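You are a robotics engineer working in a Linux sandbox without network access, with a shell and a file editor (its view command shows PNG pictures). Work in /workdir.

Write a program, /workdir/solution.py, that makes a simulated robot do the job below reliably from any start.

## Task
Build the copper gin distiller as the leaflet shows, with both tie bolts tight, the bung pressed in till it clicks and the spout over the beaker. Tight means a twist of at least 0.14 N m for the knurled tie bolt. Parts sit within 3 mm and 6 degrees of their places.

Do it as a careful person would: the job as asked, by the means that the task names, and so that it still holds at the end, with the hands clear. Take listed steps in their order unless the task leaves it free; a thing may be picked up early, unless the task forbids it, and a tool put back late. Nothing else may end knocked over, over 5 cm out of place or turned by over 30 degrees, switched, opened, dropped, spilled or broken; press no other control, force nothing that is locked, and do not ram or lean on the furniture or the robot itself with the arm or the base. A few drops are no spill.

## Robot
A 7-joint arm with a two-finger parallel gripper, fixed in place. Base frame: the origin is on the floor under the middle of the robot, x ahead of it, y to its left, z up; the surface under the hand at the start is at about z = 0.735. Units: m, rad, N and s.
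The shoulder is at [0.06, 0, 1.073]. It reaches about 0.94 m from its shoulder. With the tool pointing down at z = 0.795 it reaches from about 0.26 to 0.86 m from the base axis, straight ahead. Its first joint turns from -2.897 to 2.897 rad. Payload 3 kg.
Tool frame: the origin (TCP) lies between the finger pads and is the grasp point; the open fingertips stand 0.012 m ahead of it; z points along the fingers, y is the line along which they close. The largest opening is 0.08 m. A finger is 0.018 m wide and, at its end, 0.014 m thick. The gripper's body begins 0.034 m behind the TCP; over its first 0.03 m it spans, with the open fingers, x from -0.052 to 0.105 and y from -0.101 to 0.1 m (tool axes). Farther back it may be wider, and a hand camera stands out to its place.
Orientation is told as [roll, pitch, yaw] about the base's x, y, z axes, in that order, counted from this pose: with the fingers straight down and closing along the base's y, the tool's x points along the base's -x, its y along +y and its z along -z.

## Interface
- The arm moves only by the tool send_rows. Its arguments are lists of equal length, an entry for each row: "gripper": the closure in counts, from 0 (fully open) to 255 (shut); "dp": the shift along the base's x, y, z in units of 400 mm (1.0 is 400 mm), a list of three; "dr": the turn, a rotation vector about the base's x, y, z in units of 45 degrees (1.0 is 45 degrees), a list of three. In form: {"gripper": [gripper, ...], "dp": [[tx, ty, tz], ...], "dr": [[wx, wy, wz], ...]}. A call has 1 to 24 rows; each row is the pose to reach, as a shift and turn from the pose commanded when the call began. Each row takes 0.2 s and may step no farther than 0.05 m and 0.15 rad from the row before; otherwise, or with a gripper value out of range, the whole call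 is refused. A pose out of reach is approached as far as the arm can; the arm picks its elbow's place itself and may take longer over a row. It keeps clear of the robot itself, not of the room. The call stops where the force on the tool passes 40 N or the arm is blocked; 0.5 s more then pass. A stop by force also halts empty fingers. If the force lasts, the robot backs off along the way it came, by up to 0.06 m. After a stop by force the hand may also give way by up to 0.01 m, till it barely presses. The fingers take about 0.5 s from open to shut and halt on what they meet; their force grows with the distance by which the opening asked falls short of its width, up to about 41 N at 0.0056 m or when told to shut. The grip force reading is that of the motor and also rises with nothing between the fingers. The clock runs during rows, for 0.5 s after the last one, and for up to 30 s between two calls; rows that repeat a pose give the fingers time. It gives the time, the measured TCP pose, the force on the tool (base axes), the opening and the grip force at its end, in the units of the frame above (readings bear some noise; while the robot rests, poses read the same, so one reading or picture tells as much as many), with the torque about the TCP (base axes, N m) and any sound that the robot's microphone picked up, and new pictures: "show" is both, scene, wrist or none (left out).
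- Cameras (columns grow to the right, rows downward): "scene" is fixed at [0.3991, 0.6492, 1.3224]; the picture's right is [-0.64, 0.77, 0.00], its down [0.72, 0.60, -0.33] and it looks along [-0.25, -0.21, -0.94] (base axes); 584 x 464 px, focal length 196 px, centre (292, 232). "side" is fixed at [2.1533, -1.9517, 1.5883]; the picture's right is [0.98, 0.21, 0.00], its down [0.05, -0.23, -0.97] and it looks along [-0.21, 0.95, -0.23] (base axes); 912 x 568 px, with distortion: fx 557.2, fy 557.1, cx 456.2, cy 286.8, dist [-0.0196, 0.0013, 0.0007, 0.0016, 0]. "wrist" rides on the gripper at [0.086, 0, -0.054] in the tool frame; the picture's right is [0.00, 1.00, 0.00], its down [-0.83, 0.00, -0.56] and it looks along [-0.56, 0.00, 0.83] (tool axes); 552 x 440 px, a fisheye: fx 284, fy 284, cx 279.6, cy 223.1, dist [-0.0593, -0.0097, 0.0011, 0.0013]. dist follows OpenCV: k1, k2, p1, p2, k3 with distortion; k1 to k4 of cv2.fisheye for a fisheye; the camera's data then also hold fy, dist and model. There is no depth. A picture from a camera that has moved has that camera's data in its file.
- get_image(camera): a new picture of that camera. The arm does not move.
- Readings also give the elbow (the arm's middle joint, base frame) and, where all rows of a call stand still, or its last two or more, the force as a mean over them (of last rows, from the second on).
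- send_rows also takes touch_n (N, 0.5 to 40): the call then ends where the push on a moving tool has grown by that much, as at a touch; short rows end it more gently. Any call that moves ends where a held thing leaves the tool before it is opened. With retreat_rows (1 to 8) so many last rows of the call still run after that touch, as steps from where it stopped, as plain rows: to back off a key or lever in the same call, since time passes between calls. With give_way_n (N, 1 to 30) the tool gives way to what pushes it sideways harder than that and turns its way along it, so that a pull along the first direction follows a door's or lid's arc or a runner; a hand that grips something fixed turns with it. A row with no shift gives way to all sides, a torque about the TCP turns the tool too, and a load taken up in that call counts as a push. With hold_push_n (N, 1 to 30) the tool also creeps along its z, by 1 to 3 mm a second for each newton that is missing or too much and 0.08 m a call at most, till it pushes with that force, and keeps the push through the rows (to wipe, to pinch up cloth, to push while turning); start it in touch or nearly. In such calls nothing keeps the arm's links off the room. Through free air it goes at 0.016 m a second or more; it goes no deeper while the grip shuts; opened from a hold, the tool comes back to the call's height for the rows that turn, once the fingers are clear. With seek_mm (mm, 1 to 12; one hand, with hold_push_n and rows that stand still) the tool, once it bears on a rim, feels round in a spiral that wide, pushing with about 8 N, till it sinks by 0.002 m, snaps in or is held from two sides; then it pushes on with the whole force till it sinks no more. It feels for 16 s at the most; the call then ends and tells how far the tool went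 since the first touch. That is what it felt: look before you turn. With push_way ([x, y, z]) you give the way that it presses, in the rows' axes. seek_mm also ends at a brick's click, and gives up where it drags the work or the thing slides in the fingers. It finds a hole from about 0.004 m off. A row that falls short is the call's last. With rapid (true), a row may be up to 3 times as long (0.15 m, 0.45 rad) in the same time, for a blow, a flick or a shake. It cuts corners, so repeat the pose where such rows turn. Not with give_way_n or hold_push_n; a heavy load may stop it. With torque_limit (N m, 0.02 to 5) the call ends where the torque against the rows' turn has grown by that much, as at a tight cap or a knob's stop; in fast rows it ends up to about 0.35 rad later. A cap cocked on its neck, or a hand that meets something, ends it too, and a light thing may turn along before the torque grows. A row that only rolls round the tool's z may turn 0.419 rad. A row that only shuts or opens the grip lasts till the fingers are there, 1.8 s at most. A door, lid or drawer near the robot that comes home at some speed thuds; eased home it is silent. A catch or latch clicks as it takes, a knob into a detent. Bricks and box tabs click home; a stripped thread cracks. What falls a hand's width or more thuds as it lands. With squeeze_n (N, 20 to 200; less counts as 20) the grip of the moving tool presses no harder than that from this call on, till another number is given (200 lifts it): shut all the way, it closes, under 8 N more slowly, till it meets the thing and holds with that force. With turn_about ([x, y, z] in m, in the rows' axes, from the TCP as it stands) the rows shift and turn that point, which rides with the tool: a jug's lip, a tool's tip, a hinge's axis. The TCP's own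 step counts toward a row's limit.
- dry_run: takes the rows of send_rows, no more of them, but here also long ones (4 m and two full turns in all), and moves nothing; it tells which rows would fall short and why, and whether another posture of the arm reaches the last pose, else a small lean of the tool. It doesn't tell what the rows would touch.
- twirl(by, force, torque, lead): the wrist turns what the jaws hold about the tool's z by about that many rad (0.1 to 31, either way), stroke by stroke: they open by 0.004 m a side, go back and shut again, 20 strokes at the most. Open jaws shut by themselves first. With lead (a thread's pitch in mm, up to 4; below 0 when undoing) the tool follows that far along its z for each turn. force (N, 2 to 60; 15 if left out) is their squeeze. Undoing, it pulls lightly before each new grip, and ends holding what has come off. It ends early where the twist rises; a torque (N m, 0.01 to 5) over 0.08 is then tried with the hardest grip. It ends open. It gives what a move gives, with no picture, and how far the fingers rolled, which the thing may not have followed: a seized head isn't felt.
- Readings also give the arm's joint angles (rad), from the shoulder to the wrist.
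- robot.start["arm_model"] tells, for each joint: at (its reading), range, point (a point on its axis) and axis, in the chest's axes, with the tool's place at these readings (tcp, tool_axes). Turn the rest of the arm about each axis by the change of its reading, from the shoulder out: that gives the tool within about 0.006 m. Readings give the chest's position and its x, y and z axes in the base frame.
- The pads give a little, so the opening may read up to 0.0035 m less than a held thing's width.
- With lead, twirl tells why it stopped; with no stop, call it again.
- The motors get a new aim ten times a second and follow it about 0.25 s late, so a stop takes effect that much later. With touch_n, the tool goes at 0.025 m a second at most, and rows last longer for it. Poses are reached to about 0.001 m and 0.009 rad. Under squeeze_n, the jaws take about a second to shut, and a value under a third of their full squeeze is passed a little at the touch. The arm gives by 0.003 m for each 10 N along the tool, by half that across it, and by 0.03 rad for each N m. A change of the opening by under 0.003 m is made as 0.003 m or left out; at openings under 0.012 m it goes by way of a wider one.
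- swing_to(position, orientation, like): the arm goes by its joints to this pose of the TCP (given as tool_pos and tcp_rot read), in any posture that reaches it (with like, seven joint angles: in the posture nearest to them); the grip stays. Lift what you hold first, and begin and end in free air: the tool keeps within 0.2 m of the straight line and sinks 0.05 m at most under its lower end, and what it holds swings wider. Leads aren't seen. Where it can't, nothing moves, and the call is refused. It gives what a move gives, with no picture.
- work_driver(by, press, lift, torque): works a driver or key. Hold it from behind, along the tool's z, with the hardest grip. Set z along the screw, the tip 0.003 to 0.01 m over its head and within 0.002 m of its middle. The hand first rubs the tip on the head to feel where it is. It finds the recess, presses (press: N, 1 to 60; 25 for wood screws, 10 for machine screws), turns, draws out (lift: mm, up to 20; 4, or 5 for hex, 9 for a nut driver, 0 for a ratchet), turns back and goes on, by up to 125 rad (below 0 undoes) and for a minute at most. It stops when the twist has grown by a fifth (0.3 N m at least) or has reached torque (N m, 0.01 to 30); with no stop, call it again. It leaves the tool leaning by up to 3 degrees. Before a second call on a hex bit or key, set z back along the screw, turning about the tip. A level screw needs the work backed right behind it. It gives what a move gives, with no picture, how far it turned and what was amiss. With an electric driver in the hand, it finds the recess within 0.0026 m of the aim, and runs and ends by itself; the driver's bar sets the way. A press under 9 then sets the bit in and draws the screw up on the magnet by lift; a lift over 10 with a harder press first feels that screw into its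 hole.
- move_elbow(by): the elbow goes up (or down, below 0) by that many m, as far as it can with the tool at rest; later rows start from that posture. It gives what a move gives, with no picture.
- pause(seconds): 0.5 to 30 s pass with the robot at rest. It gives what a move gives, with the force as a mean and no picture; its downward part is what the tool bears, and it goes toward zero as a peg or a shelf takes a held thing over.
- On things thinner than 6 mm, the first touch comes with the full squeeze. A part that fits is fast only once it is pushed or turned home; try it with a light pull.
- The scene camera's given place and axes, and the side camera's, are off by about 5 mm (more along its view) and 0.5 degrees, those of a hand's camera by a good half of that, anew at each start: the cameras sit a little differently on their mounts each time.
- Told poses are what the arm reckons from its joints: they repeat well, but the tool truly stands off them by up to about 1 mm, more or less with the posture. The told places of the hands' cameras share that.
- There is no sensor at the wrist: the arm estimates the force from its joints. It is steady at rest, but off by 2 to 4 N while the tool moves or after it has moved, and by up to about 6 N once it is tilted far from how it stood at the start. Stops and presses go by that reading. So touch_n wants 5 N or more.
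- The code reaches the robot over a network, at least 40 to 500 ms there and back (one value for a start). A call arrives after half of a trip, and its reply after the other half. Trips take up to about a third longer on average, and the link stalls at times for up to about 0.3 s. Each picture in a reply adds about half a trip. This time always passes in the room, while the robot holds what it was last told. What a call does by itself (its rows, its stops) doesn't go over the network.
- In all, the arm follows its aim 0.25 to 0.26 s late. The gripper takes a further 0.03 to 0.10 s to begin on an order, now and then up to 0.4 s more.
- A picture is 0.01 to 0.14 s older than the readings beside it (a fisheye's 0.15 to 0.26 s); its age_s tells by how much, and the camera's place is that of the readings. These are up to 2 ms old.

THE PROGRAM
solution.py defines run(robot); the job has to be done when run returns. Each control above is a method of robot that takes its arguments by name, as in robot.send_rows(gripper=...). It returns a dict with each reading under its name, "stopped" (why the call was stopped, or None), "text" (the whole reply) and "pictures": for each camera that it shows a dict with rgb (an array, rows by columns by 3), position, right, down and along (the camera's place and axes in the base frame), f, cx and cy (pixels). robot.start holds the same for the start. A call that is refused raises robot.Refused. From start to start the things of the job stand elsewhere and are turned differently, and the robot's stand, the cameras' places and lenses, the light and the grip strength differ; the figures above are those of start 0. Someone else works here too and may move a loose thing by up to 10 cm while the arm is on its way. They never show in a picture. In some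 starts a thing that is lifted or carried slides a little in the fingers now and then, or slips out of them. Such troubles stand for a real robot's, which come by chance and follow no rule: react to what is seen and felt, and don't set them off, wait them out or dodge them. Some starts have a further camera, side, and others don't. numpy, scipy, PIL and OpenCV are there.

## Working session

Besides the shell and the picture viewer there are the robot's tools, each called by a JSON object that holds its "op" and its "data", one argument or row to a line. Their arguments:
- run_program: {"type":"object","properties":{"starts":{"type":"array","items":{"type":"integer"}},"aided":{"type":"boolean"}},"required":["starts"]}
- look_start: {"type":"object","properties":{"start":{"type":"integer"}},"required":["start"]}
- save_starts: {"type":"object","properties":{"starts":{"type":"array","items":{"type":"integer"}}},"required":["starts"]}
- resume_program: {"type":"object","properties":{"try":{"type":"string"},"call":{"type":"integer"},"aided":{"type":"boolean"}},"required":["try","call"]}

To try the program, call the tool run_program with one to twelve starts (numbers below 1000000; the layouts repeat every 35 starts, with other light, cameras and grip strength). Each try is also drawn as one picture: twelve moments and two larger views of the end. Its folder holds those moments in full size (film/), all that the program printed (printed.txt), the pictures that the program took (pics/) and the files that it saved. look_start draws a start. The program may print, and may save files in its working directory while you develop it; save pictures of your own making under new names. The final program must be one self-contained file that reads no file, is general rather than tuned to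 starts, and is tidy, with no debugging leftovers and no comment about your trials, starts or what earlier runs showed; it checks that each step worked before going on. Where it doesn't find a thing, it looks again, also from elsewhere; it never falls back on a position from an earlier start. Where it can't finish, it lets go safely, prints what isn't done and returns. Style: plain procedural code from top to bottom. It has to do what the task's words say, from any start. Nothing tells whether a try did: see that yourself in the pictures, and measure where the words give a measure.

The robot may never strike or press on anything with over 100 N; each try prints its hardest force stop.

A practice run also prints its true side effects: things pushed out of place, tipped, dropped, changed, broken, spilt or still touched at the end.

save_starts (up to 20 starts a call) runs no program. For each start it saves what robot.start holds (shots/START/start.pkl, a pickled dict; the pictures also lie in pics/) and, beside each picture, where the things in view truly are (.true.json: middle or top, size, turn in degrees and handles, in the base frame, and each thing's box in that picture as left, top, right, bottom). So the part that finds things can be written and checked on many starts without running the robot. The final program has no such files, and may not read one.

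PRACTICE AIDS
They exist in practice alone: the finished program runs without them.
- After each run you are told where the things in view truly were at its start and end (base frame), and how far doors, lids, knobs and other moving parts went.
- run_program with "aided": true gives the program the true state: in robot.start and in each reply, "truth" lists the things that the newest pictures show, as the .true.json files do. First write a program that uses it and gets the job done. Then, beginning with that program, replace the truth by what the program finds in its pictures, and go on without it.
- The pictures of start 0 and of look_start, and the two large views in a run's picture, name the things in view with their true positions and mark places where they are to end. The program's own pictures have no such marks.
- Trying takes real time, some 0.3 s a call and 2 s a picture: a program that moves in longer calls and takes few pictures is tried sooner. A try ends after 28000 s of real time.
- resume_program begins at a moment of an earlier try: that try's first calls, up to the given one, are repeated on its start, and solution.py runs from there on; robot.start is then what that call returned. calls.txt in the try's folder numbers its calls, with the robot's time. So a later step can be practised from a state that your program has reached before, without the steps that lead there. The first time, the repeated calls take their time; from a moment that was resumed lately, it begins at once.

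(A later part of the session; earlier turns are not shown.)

```bash
cd /workdir/dev; ls -la; cat head.py v1_shapes.py v2_kit.py
```

```text
total 13960
drwxr-xr-x 3 agent agent    4096 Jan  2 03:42 .
drwxr-xr-x 7 agent agent    4096 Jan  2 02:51 ..
-rw-r--r-- 1 agent agent    1565 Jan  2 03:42 a.txt
-rw-r--r-- 1 agent agent    1579 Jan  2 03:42 b.txt
-rw-r--r-- 1 agent agent    4010 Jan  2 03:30 cal.pkl
-rw-r--r-- 1 agent agent     946 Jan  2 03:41 cal_0.pkl
-rw-r--r-- 1 agent agent     946 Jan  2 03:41 cal_1.pkl
-rw-r--r-- 1 agent agent     946 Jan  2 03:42 cal_10.pkl
-rw-r--r-- 1 agent agent     946 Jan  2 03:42 cal_11.pkl
-rw-r--r-- 1 agent agent     946 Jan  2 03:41 cal_2.pkl
-rw-r--r-- 1 agent agent     946 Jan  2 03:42 cal_3.pkl
-rw-r--r-- 1 agent agent     946 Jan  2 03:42 cal_4.pkl
-rw-r--r-- 1 agent agent     946 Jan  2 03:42 cal_5.pkl
-rw-r--r-- 1 agent agent     946 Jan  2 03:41 cal_6.pkl
-rw-r--r-- 1 agent agent     946 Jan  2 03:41 cal_7.pkl
-rw-r--r-- 1 agent agent     946 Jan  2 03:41 cal_8.pkl
-rw-r--r-- 1 agent agent     946 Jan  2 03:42 cal_9.pkl
-rw-r--r-- 1 agent agent    1812 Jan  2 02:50 cam.py
-rw-r--r-- 1 agent agent  432802 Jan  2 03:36 col.pkl
-rw-r--r-- 1 agent agent    1088 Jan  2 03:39 data.py
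-rw-r--r-- 1 agent agent    1033 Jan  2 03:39 devtools.py
-rw-r--r-- 1 agent agent     323 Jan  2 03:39 env.py
-rw-r--r-- 1 agent agent     832 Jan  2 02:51 ex1.py
-rw-r--r-- 1 agent agent    1623 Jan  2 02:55 ex2.py
-rw-r--r-- 1 agent agent    2003 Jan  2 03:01 ex3.py
-rw-r--r-- 1 agent agent    2014 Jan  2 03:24 ex4.py
-rw-r--r-- 1 agent agent     278 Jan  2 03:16 fix4.pkl
-rw-r--r-- 1 agent agent      76 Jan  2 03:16 head.py
-rw-r--r-- 1 agent agent 2812179 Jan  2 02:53 l0.png
-rw-r--r-- 1 agent agent 2678542 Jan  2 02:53 l1.png
-rw-r--r-- 1 agent agent 2623813 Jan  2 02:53 l2.png
-rw-r--r-- 1 agent agent    1585 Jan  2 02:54 lay.py
-rw-r--r-- 1 agent agent     910 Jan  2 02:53 lf.py
-rw-r--r-- 1 agent agent    1658 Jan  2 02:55 lib0.py
-rw-r--r-- 1 agent agent    1820 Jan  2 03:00 lib1.py
-rw-r--r-- 1 agent agent 2280756 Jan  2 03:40 m1.png
-rw-r--r-- 1 agent agent    4543 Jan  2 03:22 m1_arm.py
-rw-r--r-- 1 agent agent  576874 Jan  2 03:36 m2.png
-rw-r--r-- 1 agent agent 2666209 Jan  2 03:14 m3.png
-rw-r--r-- 1 agent agent     506 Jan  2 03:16 m_base.py
-rw-r--r-- 1 agent agent     701 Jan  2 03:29 m_cal.py
-rw-r--r-- 1 agent agent    2336 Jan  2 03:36 m_col.py
-rw-r--r-- 1 agent agent    1898 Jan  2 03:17 m_parts.py
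-rw-r--r-- 1 agent agent    2976 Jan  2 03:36 m_rods.py
-rw-r--r-- 1 agent agent    3351 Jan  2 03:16 meas.py
-rw-r--r-- 1 agent agent     806 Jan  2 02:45 mont.py
drwxr-xr-x 2 agent agent    4096 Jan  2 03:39 old
-rw-r--r-- 1 agent agent    1092 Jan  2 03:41 t_base.py
-rw-r--r-- 1 agent agent    2047 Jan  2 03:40 tmp.py
-rw-r--r-- 1 agent agent    5894 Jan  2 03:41 v1_shapes.py
-rw-r--r-- 1 agent agent    3540 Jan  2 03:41 v2_kit.py
-rw-r--r-- 1 agent agent   12408 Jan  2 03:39 v3_vision.py
-rw-r--r-- 1 agent agent    6955 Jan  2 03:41 v4_find.py
import cv2
import numpy as np
from scipy.spatial.transform import Rotation


# ---------------------------------------------------------------- geometry

UP = np.array([0.0, 0.0, 1.0])
DOWNWARD = np.diag([-1.0, 1.0, -1.0])


def unit(v):
    v = np.asarray(v, float)
    return v / (np.linalg.norm(v, axis=-1, keepdims=True) + 1e-12)


def ramp(x, low, high):
    return np.clip((x - low) / (high - low), 0, 1)


def wrap(angle):
    return (angle + np.pi) % (2 * np.pi) - np.pi


def turn(rotvec):
    return Rotation.from_rotvec(rotvec).as_matrix()


def turn_z(angle):
    return turn(np.multiply.outer(angle, UP))


def turn_between(a, b):
    axis = np.cross(unit(a), unit(b))
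    if np.linalg.norm(axis) < 1e-9:
        axis = 1e-9 * np.cross(a, [1.0, 0.3, 0.2])
    return turn(unit(axis) * angle_between(a, b))


def angle_between(a, b):
    return np.arccos(np.clip((unit(a) * unit(b)).sum(-1), -1, 1))


def pose(position=(0, 0, 0), rotation=np.eye(3)):
    """One 4 x 4 pose, or an array of them."""
    T = np.zeros(np.broadcast_shapes(np.shape(position)[:-1], np.shape(rotation)[:-2]) + (4, 4))
    T[..., :3, :3], T[..., :3, 3], T[..., 3, 3] = rotation, position, 1
    return T


def inverse(T):
    return np.linalg.inv(T)


def carry(T, points):
    return np.asarray(points, float) @ T[:3, :3].T + T[:3, 3]


def shifted(T, shift):
    return pose(T[..., :3, 3] + shift, T[..., :3, :3])


def heading(T):
    return float(np.arctan2(T[1, 0], T[0, 0]))


def lattice(*axes):
    return np.stack(np.meshgrid(*axes, indexing='ij'), -1).reshape(-1, len(axes))


def spread(rows, count):
    """So many rows, taken evenly from an array."""
    return rows[(np.arange(count) * 0.618034 % 1 * len(rows)).astype(int)]


# ---------------------------------------------------------------- the kit (sizes in mm)

COPPER, BRASS, RED, WHITE, DULL, ANY = range(6)


def make_shape(bodies=(), rods=(), sheets=(), clear=False):
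    """A shape, in metres, from turned bodies (x, y, profile of (radius, height, colour)), rods (from, to, radius,
    colour) and sheets (corner, two sides, colour): its sharp rims, its round flanks, its skin and what it fills."""
    rims, flanks, lines, skin, solids, starts = [], [], [], [], [], []
    for x, y, profile in bodies:
        starts.append(len(skin))
        rz = np.array([p[:2] for p in profile], float)
        low = rz[:, 1].min()
        grid = np.zeros((int((rz[:, 1].max() - low) * 4) + 3, int(rz[:, 0].max() * 4) + 3), np.uint8)
        cv2.fillPoly(grid, [np.round((rz - [0, low]) * 4).astype(np.int32) + [0, 1]], 1)
        solids.append((x, y, low, cv2.erode(grid, np.ones((5, 5), np.uint8)) > 0))
        for i, (r, z, colour) in enumerate(profile):
            dr, dz = rz[(i + 1) % len(rz)] - rz[i]
            before, after = unit(rz[i] - rz[i - 1]), unit([dr, dz])
            bend = np.arctan2(before[0] * after[1] - before[1] * after[0], before @ after)
            if r > 0 and (abs(bend) > 0.55 or colour != profile[i - 1][2]):
                for a in np.linspace(0, 2 * np.pi, max(20, int(2.2 * r)), endpoint=False):
                    rims.append((x + r * np.cos(a), y + r * np.sin(a), z, -np.sin(a), np.cos(a), 0, 1 if bend > 0 else 0.4))
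            count = max(1, round(np.hypot(dr, dz) / 3))
            for s in (np.arange(count) + 0.5) / count:
                radius = r + s * dr
                if dz > 0:
                    flanks.append((x, y, radius, z + s * dz, dr / dz))
                for a in np.linspace(0, 2 * np.pi, int(1.5 * radius), endpoint=False) + 7 * s:
                    skin.append((x + radius * np.cos(a), y + radius * np.sin(a), z + s * dz,
                                 after[1] * np.cos(a), after[1] * np.sin(a), -after[0], colour))
    for a, b, radius, colour in rods:
        starts.append(len(skin))
        a, b = np.array(a, float), np.array(b, float)
        count = max(1, round(np.linalg.norm(b - a) / (3 if radius else 5)))
        side = unit(np.cross(b - a, [0.5, 0.6, 0.7]))
        normals = turn(np.outer(np.arange(6) * np.pi / 3, unit(b - a))) @ side
        for s in (np.arange(count) + 0.5) / count:
            lines.append((*(a + s * (b - a)), *unit(b - a), radius))
            skin += [(*(a + s * (b - a) + radius * n), *n, colour) for n in normals[:6 if radius else 1]]
    for corner, u, v, colour in sheets:
        starts.append(len(skin))
        shares = lattice(*[np.linspace(0, 1, int(np.linalg.norm(side) / 12) + 2) for side in (u, v)])
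        skin += [(*p, *unit(np.cross(u, v)), colour) for p in corner + shares @ [u, v]]
    metric = [0.001] * 3 + [1] * 4
    rims, skin = np.reshape(rims, (-1, 7)) * metric, np.array(skin) * metric
    hull = np.vstack([skin[:, :3], rims[:, :3]])
    return dict(rims=rims, skin=skin, hull=hull, middle=(hull.min(0) + hull.max(0)) / 2, sketches={},
                pieces=[spread(piece, 150) for piece in np.split(skin[:, :3], starts[1:])],
                flanks=np.reshape(flanks, (-1, 5)) * [0.001, 0.001, 0.001, 0.001, 1],
                lines=np.reshape(lines, (-1, 7)) * [0.001, 0.001, 0.001, 1, 1, 1, 0.001], solids=[] if clear else solids)


def turned(colour, *points, at=(0, 0)):
    return *at, [(*p, colour)[:3] for p in points]


def tube(at, outer, bore, low, high, colour=BRASS):
    return turned(colour, (bore, low), (outer, low), (outer, high), (bore, high), at=at)


def bent(points, radius, colour):
    return [(a, b, radius, colour) for a, b in zip(points, points[1:])]


def frame(x0, x1, y0, y1, z):
    return bent([(x0, y0, z), (x1, y0, z), (x1, y1, z), (x0, y1, z), (x0, y0, z)], 0, ANY)


def crate(width, depth, height, colour):
    x, y = width / 2, depth / 2
    walls = [((-x, -y, 0), (width, 0, 0)), ((x, -y, 0), (0, depth, 0)), ((-x, y, 0), (0, -depth, 0))]
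    return make_shape(rods=frame(-x, x, -y, y, height), sheets=[(*wall, (0, 0, height), colour) for wall in walls]
                      + [((-x, -y, height), (width, 0, 0), (0, depth, 0), ANY)])


NUTS, WELL, PORT, POST, RING = [(0, -46), (0, 46)], (-39.8, -26.9), (-39.8, 26.9), (125, 0), (125, -52)
SHAPES = dict(
    base=make_shape(
        [turned(COPPER, (0, 12), (60.5, 12), (65.4, 20.5), (65, 66.3), (58.1, 76.8), (24, 77.5, DULL), (0, 77.5)),
         tube((0, 0), 29, 24.4, 77.5, 88), tube(WELL, 7, 4, 77.5, 102), tube(PORT, 11.5, 7.3, 77.5, 91.5),
         tube(RING, 25.2, 22.4, 12, 18), *[tube(nut, 8, 3.9, 77.5, 89.5) for nut in NUTS],
         turned(BRASS, (0, 12), (19.8, 12), (19.8, 13.6), (8.5, 20), (8.5, 80), (16.2, 86), (17, 110.5), (12.6, 110.2),
                (12.6, 89.2), (0, 89.2), at=POST)], frame(-75, 175, -80, 80, 12)),
    plate=make_shape([turned(COPPER, (0, 0), (22.5, 0), (22.5, 4), (29, 4), (29, 9), (23, 9), (21.6, 13.3), (5.9, 13.3),
                             (4.7, 23.6), (0, 23.6))]),
    cap=make_shape([turned(BRASS, (6.5, 0), (11, 0), (11, 11.5), (9.5, 14), (0, 15.5), (0, 11), (6.5, 11))]),
    glass=make_shape([turned(WHITE, (23.8, 0), (27.5, 0), (27.5, 2, ANY), (27.5, 26), (27.5, 28), (23.8, 28, ANY))], clear=True),
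    chamber=make_shape([turned(COPPER, (0, 0), (22.5, 0), (22.5, 4), (29, 4), (29, 40), (24.5, 40), (24.5, 8), (0, 8))]),
    basket=make_shape([turned(DULL, (0, 0), (22, 0), (22, 26), (19.8, 26), (19.8, 20), (0, 20))]),
    head=make_shape([turned(COPPER, (0, 0), (22.5, 0), (22.5, 4), (29, 4), (29, 10), (23.5, 10), (22.5, 17), (18, 25),
                            (10.3, 31, BRASS), (10.3, 44, BRASS), (6.7, 44, BRASS), (6.7, 31), (0, 31)),
                     *[tube(nut, 10.5, 4, 4, 10, COPPER) for nut in NUTS]]),
    condenser=make_shape(
        [turned(COPPER, (0, 0, BRASS), (11.6, 0, BRASS), (11.6, 22), (19, 28), (19, 135, BRASS), (19, 140), (19, 150.8),
                (10.3, 159.5, BRASS), (10.3, 174, BRASS), (7, 174, BRASS), (7, 159.5), (0, 159.5))],
        bent([(0, -19, 41.5), (0, -47, 35.8), (0, -53, 27), (0, -53.5, 4)], 3.3, COPPER)
        + [((0, 19, z), (0, 34, z), 2.8, BRASS) for z in (67, 125.5)]),
    thermometer=make_shape([turned(DULL, (0, 0), (2.8, 0), (2.8, 25), (15, 27), (15, 36, WHITE), (0, 36))]),
    beaker=make_shape([turned(DULL, (0, 0), (21, 0), (21, 55), (19, 55), (19, 3), (0, 3))], clear=True),
    bung=make_shape([turned(RED, (0, 0), (5, 0), (6.4, 3), (6.4, 12), (11.4, 12), (11.4, 24), (10, 25.5), (0, 25.5))]),
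    bolt=make_shape([turned(ANY, (0, 0), (2.5, 0), (2.5, 152, BRASS), (11, 152, BRASS), (11, 167.5, BRASS), (0, 167.5))]),
    pipe=make_shape(rods=bent([(-62.5, 0, 0), (-62.5, 0, 34), (-60.2, 0, 42.7), (-53.8, 0, 49.2), (-45, 0, 51.5), (45, 0, 51.5),
                               (53.8, 0, 49.2), (60.2, 0, 42.7), (62.5, 0, 34), (62.5, 0, 0)], 5.9, COPPER)),
    holders=make_shape([tube((-60, -165), 15, 7, 0, 13.5, ANY), tube((320, -200), 10.5, 4, 0, 25, ANY),
                        tube((435, -40), 20, 12.5, 0, 21, ANY), *[tube((x, -125), 14, 7, 0, 14, ANY) for x in (242.5, 367.5)],
                        *[tube((x, 50), 11, 4, 0, 50, ANY) for x in (400, 460)]]),
    leaflet=make_shape(rods=bent([(-205, 0, 0), (205, 0, 0), (205, 148, 256), (-205, 148, 256), (-205, 0, 0)], 0, ANY),
                       sheets=[((-205, 0, 0), (410, 0, 0), (0, 148, 256), WHITE)]),
    bin=crate(228, 300, 100, DULL),
    box=crate(157, 149, 76, ANY))
MAT, MAT_HEIGHT = (-0.388, 0.488, -0.245, 0.082), 0.009
PADS, PAD_RADIUS, PAD_HEIGHT = [(-0.145, 0.035), (-0.145, -0.055), (-0.145, -0.145)], 0.016, 0.007
ROUND = ('plate', 'cap', 'glass', 'chamber', 'basket', 'thermometer', 'beaker', 'bung', 'bolt')
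```

```bash
cd /workdir/dev; cat v3_vision.py v4_find.py
```

```text
# ---------------------------------------------------------------- pictures

MOUNT = pose([0.0863, 0.0002, -0.0545], np.array([[0, 1, 0], [-0.827, 0, -0.5622], [-0.5622, 0, 0.827]]).T)
STATE = dict(lens=np.eye(4), balance=np.ones(3))


def to_pixels(view, c):
    """Pixels of points that are given in the camera's own axes."""
    radial = np.hypot(c[..., 0], c[..., 1]) + 1e-9
    angle = np.arctan2(radial, c[..., 2])
    k, a2 = view['dist'], angle * angle
    scale = angle * (1 + a2 * (k[0] + a2 * (k[1] + a2 * (k[2] + a2 * k[3])))) / radial
    return np.stack([view['cx'] + view['f'] * scale * c[..., 0], view['cy'] + view['fy'] * scale * c[..., 1]], -1)


def camera(view):
    return view['told'] @ STATE['lens']


def project(view, points):
    return to_pixels(view, carry(inverse(camera(view)), points))


def paint(mask, pixels, value, margin):
    corners = cv2.convexHull(np.round(pixels).astype(np.int32))
    cv2.fillConvexPoly(mask, corners, value)
    cv2.polylines(mask, [corners], True, value, 2 * margin)


def make_view(picture, gap):
    """A wrist picture with its edges, its materials and a mask: 2 for the room, 1 for the fingers, 0 for the rest."""
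    axes = Rotation.from_matrix(np.array([picture['right'], picture['down'], picture['along']]).T).as_matrix()
    view = {key: picture[key] for key in ('f', 'fy', 'cx', 'cy', 'dist')}
    rgb = cv2.GaussianBlur(np.asarray(picture['rgb'], np.float32), (0, 0), 0.6)
    gx, gy = cv2.Sobel(rgb, -1, 1, 0) / 8, cv2.Sobel(rgb, -1, 0, 1) / 8
    doubled = np.stack([(gx * gx - gy * gy).sum(-1), 2 * (gx * gy).sum(-1)], -1)
    size = np.linalg.norm(doubled, axis=-1) + 1e-6
    contrast = np.sqrt(size) / (rgb.mean(-1) + 25)
    crisp = np.maximum(0, contrast - 0.6 * cv2.GaussianBlur(contrast, (0, 0), 2.5) - 0.004)
    view.update(told=pose(picture['position'], axes), gap=gap, rgb=rgb, blurred={},
                edges=doubled * (crisp / (crisp + 0.015) / size)[..., None])
    mask = np.zeros(rgb.shape[:2], np.uint8)
    cv2.circle(mask[:-5, :-5], (round(view['cx']), round(view['cy'])), round(0.93 * view['f']), 2, -1)
    mask[:5], mask[:, :5] = 0, 0
    from_tool = inverse(MOUNT @ STATE['lens'])
    brink = to_pixels(view, np.array([[-1, y, 0.28] for y in np.linspace(-2, 2, 25)]) @ from_tool[:3, :3].T)
    cv2.fillPoly(mask, [np.vstack([brink, brink[::-1] + [0, 400]]).astype(np.int32)], 0)
    fingers = np.full_like(mask, 2)
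    for side in (-1, 1):
        for y0, y1, z0, z1 in ((0, 0.0155, -0.009, 0.012), (0.008, 0.023, -0.02, -0.008), (0.009, 0.028, -0.04, -0.02)):
            corners = lattice([-0.0105, 0.0105], side * (gap / 2 + np.array([y0, y1])), [z0, z1])
            paint(fingers, to_pixels(view, carry(from_tool, corners)), 1, 2)
    view['mask'] = view['free'] = np.minimum(mask, fingers)
    sort_colours(view)
    return view


def sort_colours(view):
    hue, saturation, value = cv2.split(cv2.cvtColor((view['rgb'] * STATE['balance']).astype(np.float32), cv2.COLOR_RGB2HSV))
    hue = (hue + 90) % 360 - 90
    vivid = ramp(saturation + 0.0009 * (value - 150), 0.48, 0.6) * ramp(value, 12, 30)
    glare = 0.6 * ramp(view['rgb'].max(-1), 225, 248)
    bright = np.maximum(ramp(value / (cv2.blur(value, (41, 41)) + 1), 1.0, 1.25), ramp(value, 170, 220))
    view['colours'] = np.stack([np.maximum(vivid * ramp(hue, 6, 11) * ramp(hue, 34, 27), glare),
                                np.maximum(vivid * ramp(hue, 27, 35) * ramp(hue, 75, 60), glare),
                                vivid * ramp(hue, -25, -12) * ramp(hue, 12, 7),
                                bright * ramp(saturation, 0.3, 0.15), 1 - vivid, np.ones_like(hue)], -1).astype(np.float16)


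def pixel_index(view, c):
    """For points in the camera's axes: the flat index of each one's pixel, and the mask value that it needs to be seen."""
    rows, columns = view['mask'].shape
    uv = np.rint(to_pixels(view, c)).astype(np.int32)
    index = np.clip(uv[..., 1], 0, rows - 1) * columns + np.clip(uv[..., 0], 0, columns - 1)
    return index * (c[..., 2] > 0), 1 + (np.abs(c[..., 0]) > view['gap'] / 2 + 0.0005)


def in_sight(view, points):
    index, need = pixel_index(view, carry(inverse(camera(view)), points))
    return view['mask'].ravel()[index] >= need


def sample(image, uv):
    return cv2.remap(image, uv.astype(np.float32), None, cv2.INTER_LINEAR)


def hidden(shape, points, eye):
    """Which points the shape hides from the eye; both are given in the shape's axes."""
    steps = np.cumsum(1.0 + 0.2 * np.arange(32))
    way = (1000 * points[:, None] + unit(eye - points)[:, None] * steps[:, None]).astype(np.float32)
    out = np.zeros(len(points), bool)
    for x, y, low, grid in shape['solids']:
        r = (np.hypot(way[..., 0] - x, way[..., 1] - y) * 4).astype(int)
        z = ((way[..., 2] - low) * 4 + 1).astype(int)
        out |= grid[np.clip(z, 0, len(grid) - 1), np.minimum(r, grid.shape[1] - 1)].any(1)
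    return out


def outline(shape, eye):
    """The edges that a shape shows to an eye, as rows of point, direction and weight."""
    parts, line = [shape['rims']], shape['lines']
    x, y, r, z, slope = shape['flanks'].T
    cosine = (r + slope * (eye[2] - z)) / (np.hypot(eye[0] - x, eye[1] - y) + 1e-9)
    across = unit(np.cross(line[:, 3:6], eye - line[:, :3])) * line[:, 6:]
    for side in (-1, 1):
        a = np.arctan2(eye[1] - y, eye[0] - x) + side * np.arccos(np.clip(cosine, -1, 1))
        along = unit(np.stack([slope * np.cos(a), slope * np.sin(a), np.ones_like(a)], -1))
        parts.append(np.c_[x + r * np.cos(a), y + r * np.sin(a), z, along, np.ones_like(a)][np.abs(cosine) < 0.95])
        parts.append(np.c_[line[:, :3] + side * across, line[:, 3:6], np.where(line[:, 6] > 0, 1, 0.5)])
    edge = np.vstack(parts)
    edge[:, 6] *= np.linalg.norm(np.cross(edge[:, 3:6], unit(eye - edge[:, :3])), axis=1)
    return edge[~hidden(shape, edge[:, :3], eye)]


def sketch(shape, key):
    """A few edge and skin points of a shape as seen from a rounded direction and distance."""
    if key not in shape['sketches']:
        *way, far = np.unravel_index(key, (13, 13, 13, 16))
        eye = shape['middle'] + unit(np.array(way) - 6) * 0.05 * 1.5 ** far
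        skin = shape['skin'][(unit(eye - shape['skin'][:, :3]) * shape['skin'][:, 3:6]).sum(1) > 0.3]
        skin = spread(skin[skin[:, 6] != ANY] if (skin[:, 6] != ANY).any() else shape['skin'], 90)
        skin = skin[np.argsort(hidden(shape, skin[:, :3], eye), kind='stable')[:24]]
        shape['sketches'][key] = np.vstack([skin, spread(outline(shape, eye), 232)]).astype(np.float32)
    return shape['sketches'][key]


def edge_field(view, blur):
    if blur not in view['blurred']:
        field = cv2.GaussianBlur(view['edges'], (0, 0), blur) * np.float32(1 + 0.45 * blur)
        field /= np.maximum(1, np.linalg.norm(field, axis=-1, keepdims=True))
        view['blurred'][blur] = field.reshape(-1, 2)
    return view['blurred'][blur]


def rate(kind, poses, views, slack=0.002, points=48, mask='free'):
    """How well each pose of a part matches the views, 0 to 1, by its edges (within the slack) and its colours."""
    shape = SHAPES[kind]
    sums = np.zeros((5, len(poses)))
    for view in views:
        local = (inverse(camera(view)) @ poses)[:, :3].astype(np.float32)
        centre = local[:, :, :3] @ shape['middle'] + local[:, :, 3]
        distance = np.linalg.norm(centre, axis=1)
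        some = np.flatnonzero((centre[:, 2] > 0.55 * distance) & (distance < 0.5 + 3 * np.ptp(shape['hull'][:, 0])))
        if not len(some):
            continue
        blur = float(np.clip(1.5 ** np.round(np.log(slack * view['f'] / distance[some].min()) / np.log(1.5)), 0.45, 8))
        for part in np.array_split(some, len(some) // 2000 + 1):
            R, far = local[part, :, :3], distance[part]
            way = np.rint(-6 * (centre[part, None] @ R)[:, 0] / far[:, None]).astype(int) + 6
            keys, which = np.unique(np.ravel_multi_index((*way.T, np.rint(np.log(far / 0.05) / 0.405).astype(int)),
                                                         (13, 13, 13, 16), mode='clip'), return_inverse=True)
            rows = np.array([sketch(shape, key)[:24 + points] for key in keys])[which]
            c = rows[..., :3] @ R.transpose(0, 2, 1) + local[part, None, :, 3]
            index, need = pixel_index(view, c)
            seen = (view[mask].ravel()[index] >= need) * (0.3 / far[:, None]) ** 1.5
            colour = view['colours'].reshape(-1, 6)[index[:, :24], rows[:, :24, 6].astype(int)]
            c, along = c[:, 24:], rows[:, 24:, 3:6] @ R.transpose(0, 2, 1)
            shrink = along[..., 2] / (far[:, None].astype(np.float32) + c[..., 2])
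            tx, ty = along[..., 0] - shrink * c[..., 0], along[..., 1] - shrink * c[..., 1]
            field = edge_field(view, blur)[index[:, 24:]]
            edge = (field[..., 0] * (ty * ty - tx * tx) - 2 * field[..., 1] * tx * ty) / (tx * tx + ty * ty + 1e-9)
            weight = seen[:, 24:] * rows[:, 24:, 6]
            sums[:4, part] += [(weight * edge).mean(1), weight.mean(1), (seen[:, :24] * colour).mean(1), seen[:, :24].mean(1)]
    return np.maximum(0, sums[0] / (sums[1] + 0.25)) * (0.15 + 0.85 * sums[2] / (sums[3] + 0.05))


def edge_misses(kind, T, view, reach, screens=()):
    """For the outline of a part at pose T: its points, how far the picture's edges lie beside them (pixels),
    how that changes as a point shifts, and weights. Screens are things that may hide it."""
    shape, eye = SHAPES[kind], camera(view)[:3, 3]
    edge = outline(shape, carry(inverse(T), eye))
    points = carry(T, edge[:, :3])
    keep = in_sight(view, points)
    for other, place in screens:
        keep &= ~hidden(SHAPES[other], carry(inverse(place), points), carry(inverse(place), eye))
    points, edge = points[keep], edge[keep]
    if not len(points):
        return points, np.zeros(0), points, np.zeros(0)
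    uv = project(view, points)
    rates = np.stack([(project(view, points + 1e-5 * axis) - uv) / 1e-5 for axis in np.eye(3)], -1)
    tangent = unit((rates @ (edge[:, 3:6] @ T[:3, :3].T)[..., None])[..., 0])
    normal = tangent[:, ::-1] * [1, -1]
    steps = np.arange(-reach - 1.5, reach + 1.51, 0.5)
    across = uv[:, None] + normal[:, None] * steps[:, None]
    colours = sum(sample(view['rgb'], across + k * tangent[:, None]) for k in (-1.2, 0, 1.2)) / 3
    rise, steps = np.linalg.norm(colours[:, 4:] - colours[:, :-4], axis=-1), steps[2:-2]
    contrast = rise / (colours[:, 2:-2].mean(-1) + 25)
    peak = (rise[:, 1:-1] >= rise[:, :-2]) & (rise[:, 1:-1] > rise[:, 2:])
    merit = peak * np.sqrt(contrast[:, 1:-1]) * np.exp(-0.5 * (steps[1:-1] / (0.7 * reach)) ** 2)
    k, n = merit.argmax(1) + 1, np.arange(len(uv))
    a, b, c = rise[n, k - 1], rise[n, k], rise[n, k + 1]
    miss = steps[k] + 0.25 * np.clip((a - c) / np.minimum(a - 2 * b + c, -1e-6), -1, 1)
    weight = edge[:, 6] * (merit.max(1) > 0) * ramp(contrast[n, k], 0.03, 0.2) / (1 + (miss / (0.35 * reach)) ** 2) ** 2
    return points, miss, (normal[:, None] @ rates)[:, 0], weight


def fit(kind, T, views, freedom=(0.005, 0.005, 0.003, 0.2, 0.2, 0.2), reaches=(4, 3, 3, 2, 2, 2), screens=(), lens=False):
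    """The pose near T whose outline lies best on the views' edges. Freedom is how far it may shift and turn
    (six sizes, or a matrix with such moves as its columns). With lens, the camera's seat on the hand is fitted too."""
    moves = np.diag(freedom) if np.ndim(freedom) == 1 else np.asarray(freedom)
    seat = np.array([0.004] * 3 + [0.006] * 3) * lens
    total = np.zeros(moves.shape[1] + 6)
    for reach in reaches:
        H, g, centre = np.eye(len(total)), -total, carry(T, SHAPES[kind]['middle'])
        for view in views:
            points, miss, rates, weight = edge_misses(kind, T, view, reach, screens)
            eye = camera(view)
            J = np.hstack([np.hstack([rates, np.cross(points - centre, rates)]) @ moves,
                           -seat * np.hstack([rates @ eye[:3, :3], np.cross(points - eye[:3, 3], rates) @ eye[:3, :3]])])
            H, g = H + 0.4 * (J.T * weight) @ J, g + 0.4 * (J.T * weight) @ miss
        step = np.linalg.solve(H, g)
        total, change = total + step, moves @ step[:-6]
        T = pose(centre + change[:3], turn(change[3:])) @ shifted(T, -centre)
        STATE['lens'] = STATE['lens'] @ pose(seat[:3] * step[-6:-3], turn(seat[3:] * step[-3:]))
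    return T


# ---------------------------------------------------------------- finding things

THINGS = []


def ground(points):
    """The height of the table, the mat or its pads under points."""
    x, y, _ = np.moveaxis(carry(inverse(STATE['base']), points), -1, 0)
    level = np.where((x > MAT[0]) & (x < MAT[1]) & (y > MAT[2]) & (y < MAT[3]), 0.0, -MAT_HEIGHT)
    for px, py in PADS:
        level[np.hypot(x - px, y - py) < PAD_RADIUS] = PAD_HEIGHT
    return STATE['base'][2, 3] + level


def resting(kind, spots, rotations):
    """Poses of a part in each rotation, with its middle over each spot and its lowest point as high as the spot."""
    shape = SHAPES[kind]
    shifts = -rotations @ shape['middle']
    shifts[:, 2] = -(rotations[:, 2] @ shape['hull'].T).min(1)
    return pose(spots[:, None] + shifts, rotations).reshape(-1, 4, 4)


def middle(kind, T):
    return T[..., :3, :3] @ SHAPES[kind]['middle'] + T[..., :3, 3]


def peaks(kind, poses, scores, count, apart=0.015):
    """The best few poses that lie apart from each other."""
    places, scores, best = middle(kind, poses)[:, :2], scores.copy(), []
    while len(best) < count and scores.max() > 0.01:
        best.append(poses[scores.argmax()])
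        scores[np.linalg.norm(places - places[scores.argmax()], axis=1) < apart] = 0
    return best


def judge(kind, T, views, mask='free'):
    return float(rate(kind, T[None], views, 0.0005, 232, mask)[0])


def cover(view, things):
    """Leave out of a search what the view shows of known things."""
    view['free'] = view['mask'].copy()
    for thing in things:
        for piece in SHAPES[thing['kind']]['pieces']:
            c = carry(inverse(camera(view)) @ thing['T'], piece)
            c = c[c[:, 2] > 0.3 * np.linalg.norm(c, axis=1)]
            if len(c):
                paint(view['free'], to_pixels(view, c), 0, 2)


def find_base(views, level):
    """The still's base, from pictures taken high over the table, and how well it matches."""
    spots = lattice(np.arange(-0.3, 0.95, 0.008), np.arange(-0.9, 0.9, 0.008), [level])
    spots = spots[np.abs(np.hypot(spots[:, 0], spots[:, 1]) - 0.6) < 0.32]
    found = []
    for T in peaks('base', pose(spots), rate('base', pose(spots), views, 0.005), 4, 0.05):
        near = T[:3, 3] + lattice(*[np.arange(-0.012, 0.013, 0.004)] * 2, [0])
        poses = pose(near[:, None], turn_z(np.radians(np.arange(0, 360, 5)))).reshape(-1, 4, 4)
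        T = fit('base', poses[rate('base', poses, views, 0.003, 120).argmax()], views, (0.01, 0.01, 0.005, 0, 0, 0.1))
        found.append((judge('base', T, views), T))
    return max(found, key=lambda entry: entry[0], default=(0, None))


def calibrate(T, views):
    """Fit the base and the camera's true seat on the hand to close pictures from all round."""
    rows, offsets = [np.diag([0.02] * 3 + [0.1] * 3)], [np.zeros(6)]
    for view in views:
        steps = lattice(*[np.arange(-0.012, 0.0121, 0.0015)] * 2, [-0.006, 0, 0.006]) @ camera(view)[:3, :3].T
        seen = shifted(T, steps)[rate('base', shifted(T, steps), [view], 0.001, 200).argmax()]
        seen = fit('base', seen, [view], (0.005, 0.005, 0.005, 0, 0, 0.05))
        rows.append(np.hstack([np.eye(3), -camera(view)[:3, :3]]))
        offsets.append(seen[:3, 3] - T[:3, 3])
    change = np.linalg.lstsq(np.vstack(rows), np.concatenate(offsets), rcond=None)[0]
    STATE['lens'] = STATE['lens'] @ pose(change[3:])
    return fit('base', shifted(T, change[:3]), views, (0.01, 0.01, 0.01, 0, 0, 0.05), (4, 4, 3, 3, 2, 2, 2, 2), lens=True)


def balance_white(views):
    spots = carry(STATE['base'], lattice(np.linspace(*MAT[:2], 40), np.linspace(MAT[2], -0.09, 10), [0]))
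    grey = np.median(np.vstack([sample(view['rgb'], project(view, spots)[None])[0][in_sight(view, spots)] for view in views]), 0)
    STATE['balance'] = grey.mean() / grey
    for view in views:
        sort_colours(view)


def find_scenery(kind, views, angles):
    """Something large that stands on the table round the mat, or None."""
    B = STATE['base']
    spots = lattice(np.arange(-0.75, 0.7, 0.01), np.arange(-0.3, 0.45, 0.01), [-MAT_HEIGHT])
    spots = spots[(spots[:, 0] < MAT[0]) | (spots[:, 0] > MAT[1]) | (spots[:, 1] > MAT[3])]
    poses = B @ pose(spots[:, None], turn_z(np.array(angles))).reshape(-1, 4, 4)
    found = [fit(kind, T, views, (0.01, 0.01, 0, 0, 0, 0.1), (8, 6, 4, 3, 2))
             for T in peaks(kind, poses, rate(kind, poses, views, 0.006), 4)]
    return max([(judge(kind, T, views), T) for T in found], key=lambda entry: entry[0], default=(0, None))


def tilts(*angles):
    """No tilt, and tilts by each angle (degrees) toward all sides."""
    ways = [turn_z(np.arange(count) * 2 * np.pi / count)[:, :, 0] for count in [max(6, angle // 2) for angle in angles]]
    return turn(np.vstack([np.zeros(3)] + [np.radians(angle) * way for angle, way in zip(angles, ways)]))


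def freedom_of(kind, T, shift=0.005, tilt=0.15):
    """The moves that a fit may make: round parts are not turned about their own axis."""
    moves = np.zeros((6, 6))
    moves[:3, :3], moves[3:, 3:] = shift * np.eye(3), tilt * T[:3, :3] * [1, 1, kind not in ROUND]
    return moves


def home_in(kind, T, views, span=0.008):
    """The best match of a part near a rough pose, and its score."""
    centre = middle(kind, T)
    views = sorted([view for view in views if in_sight(view, np.array([centre, T[:3, 3]])).any()],
                   key=lambda view: np.linalg.norm(camera(view)[:3, 3] - centre))[:5]
    steps = np.arange(-span, span + 1e-6, 0.002)
    if kind not in ROUND:
        spins = T[:3, :3] @ turn_z(np.radians(np.arange(0, 360, 8)))
        axis = pose(T[:3, 3] + lattice(steps[::2], steps[::2], [0])[:, None], spins).reshape(-1, 4, 4)
        T = axis[rate(kind, axis, views, 0.002, 160).argmax()]
        centre = middle(kind, T)
    spots = lattice(centre[0] + steps[::2], centre[1] + steps[::2], STATE['base'][2, 3] + np.array([-MAT_HEIGHT, 0, PAD_HEIGHT]))
    poses = resting(kind, spots, tilts(*(2, 4) if np.ptp(SHAPES[kind]['hull'][:, 2]) > 0.1 else (12, 24)) @ T[:3, :3])
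    scores = rate(kind, poses, views)
    poses = shifted(poses[np.argsort(-scores)[:12], None], lattice(*[[-0.0015, 0, 0.0015]] * 3)).reshape(-1, 4, 4)
    T = poses[rate(kind, poses, views, 0.001, 120).argmax()]
    T = fit(kind, T, views, freedom_of(kind, T), (3, 2, 2, 2))
    return judge(kind, T, views), T


def search(kind, views, rotations, count):
    """The likeliest places of a part anywhere on the table, best first, as (score, pose)."""
    step = 0.003 if np.ptp(SHAPES[kind]['hull'][:, 0]) < 0.035 else 0.005
    spots = carry(STATE['base'], lattice(np.arange(-0.49, 0.57, step), np.arange(-0.285, 0.2, step), [0]))
    spots[:, 2] = ground(spots)
    poses = resting(kind, spots, rotations)
    rough = peaks(kind, poses, rate(kind, poses, views, 0.0025, 36), count)
    return sorted([home_in(kind, T, views) for T in rough], key=lambda entry: -entry[0])
```

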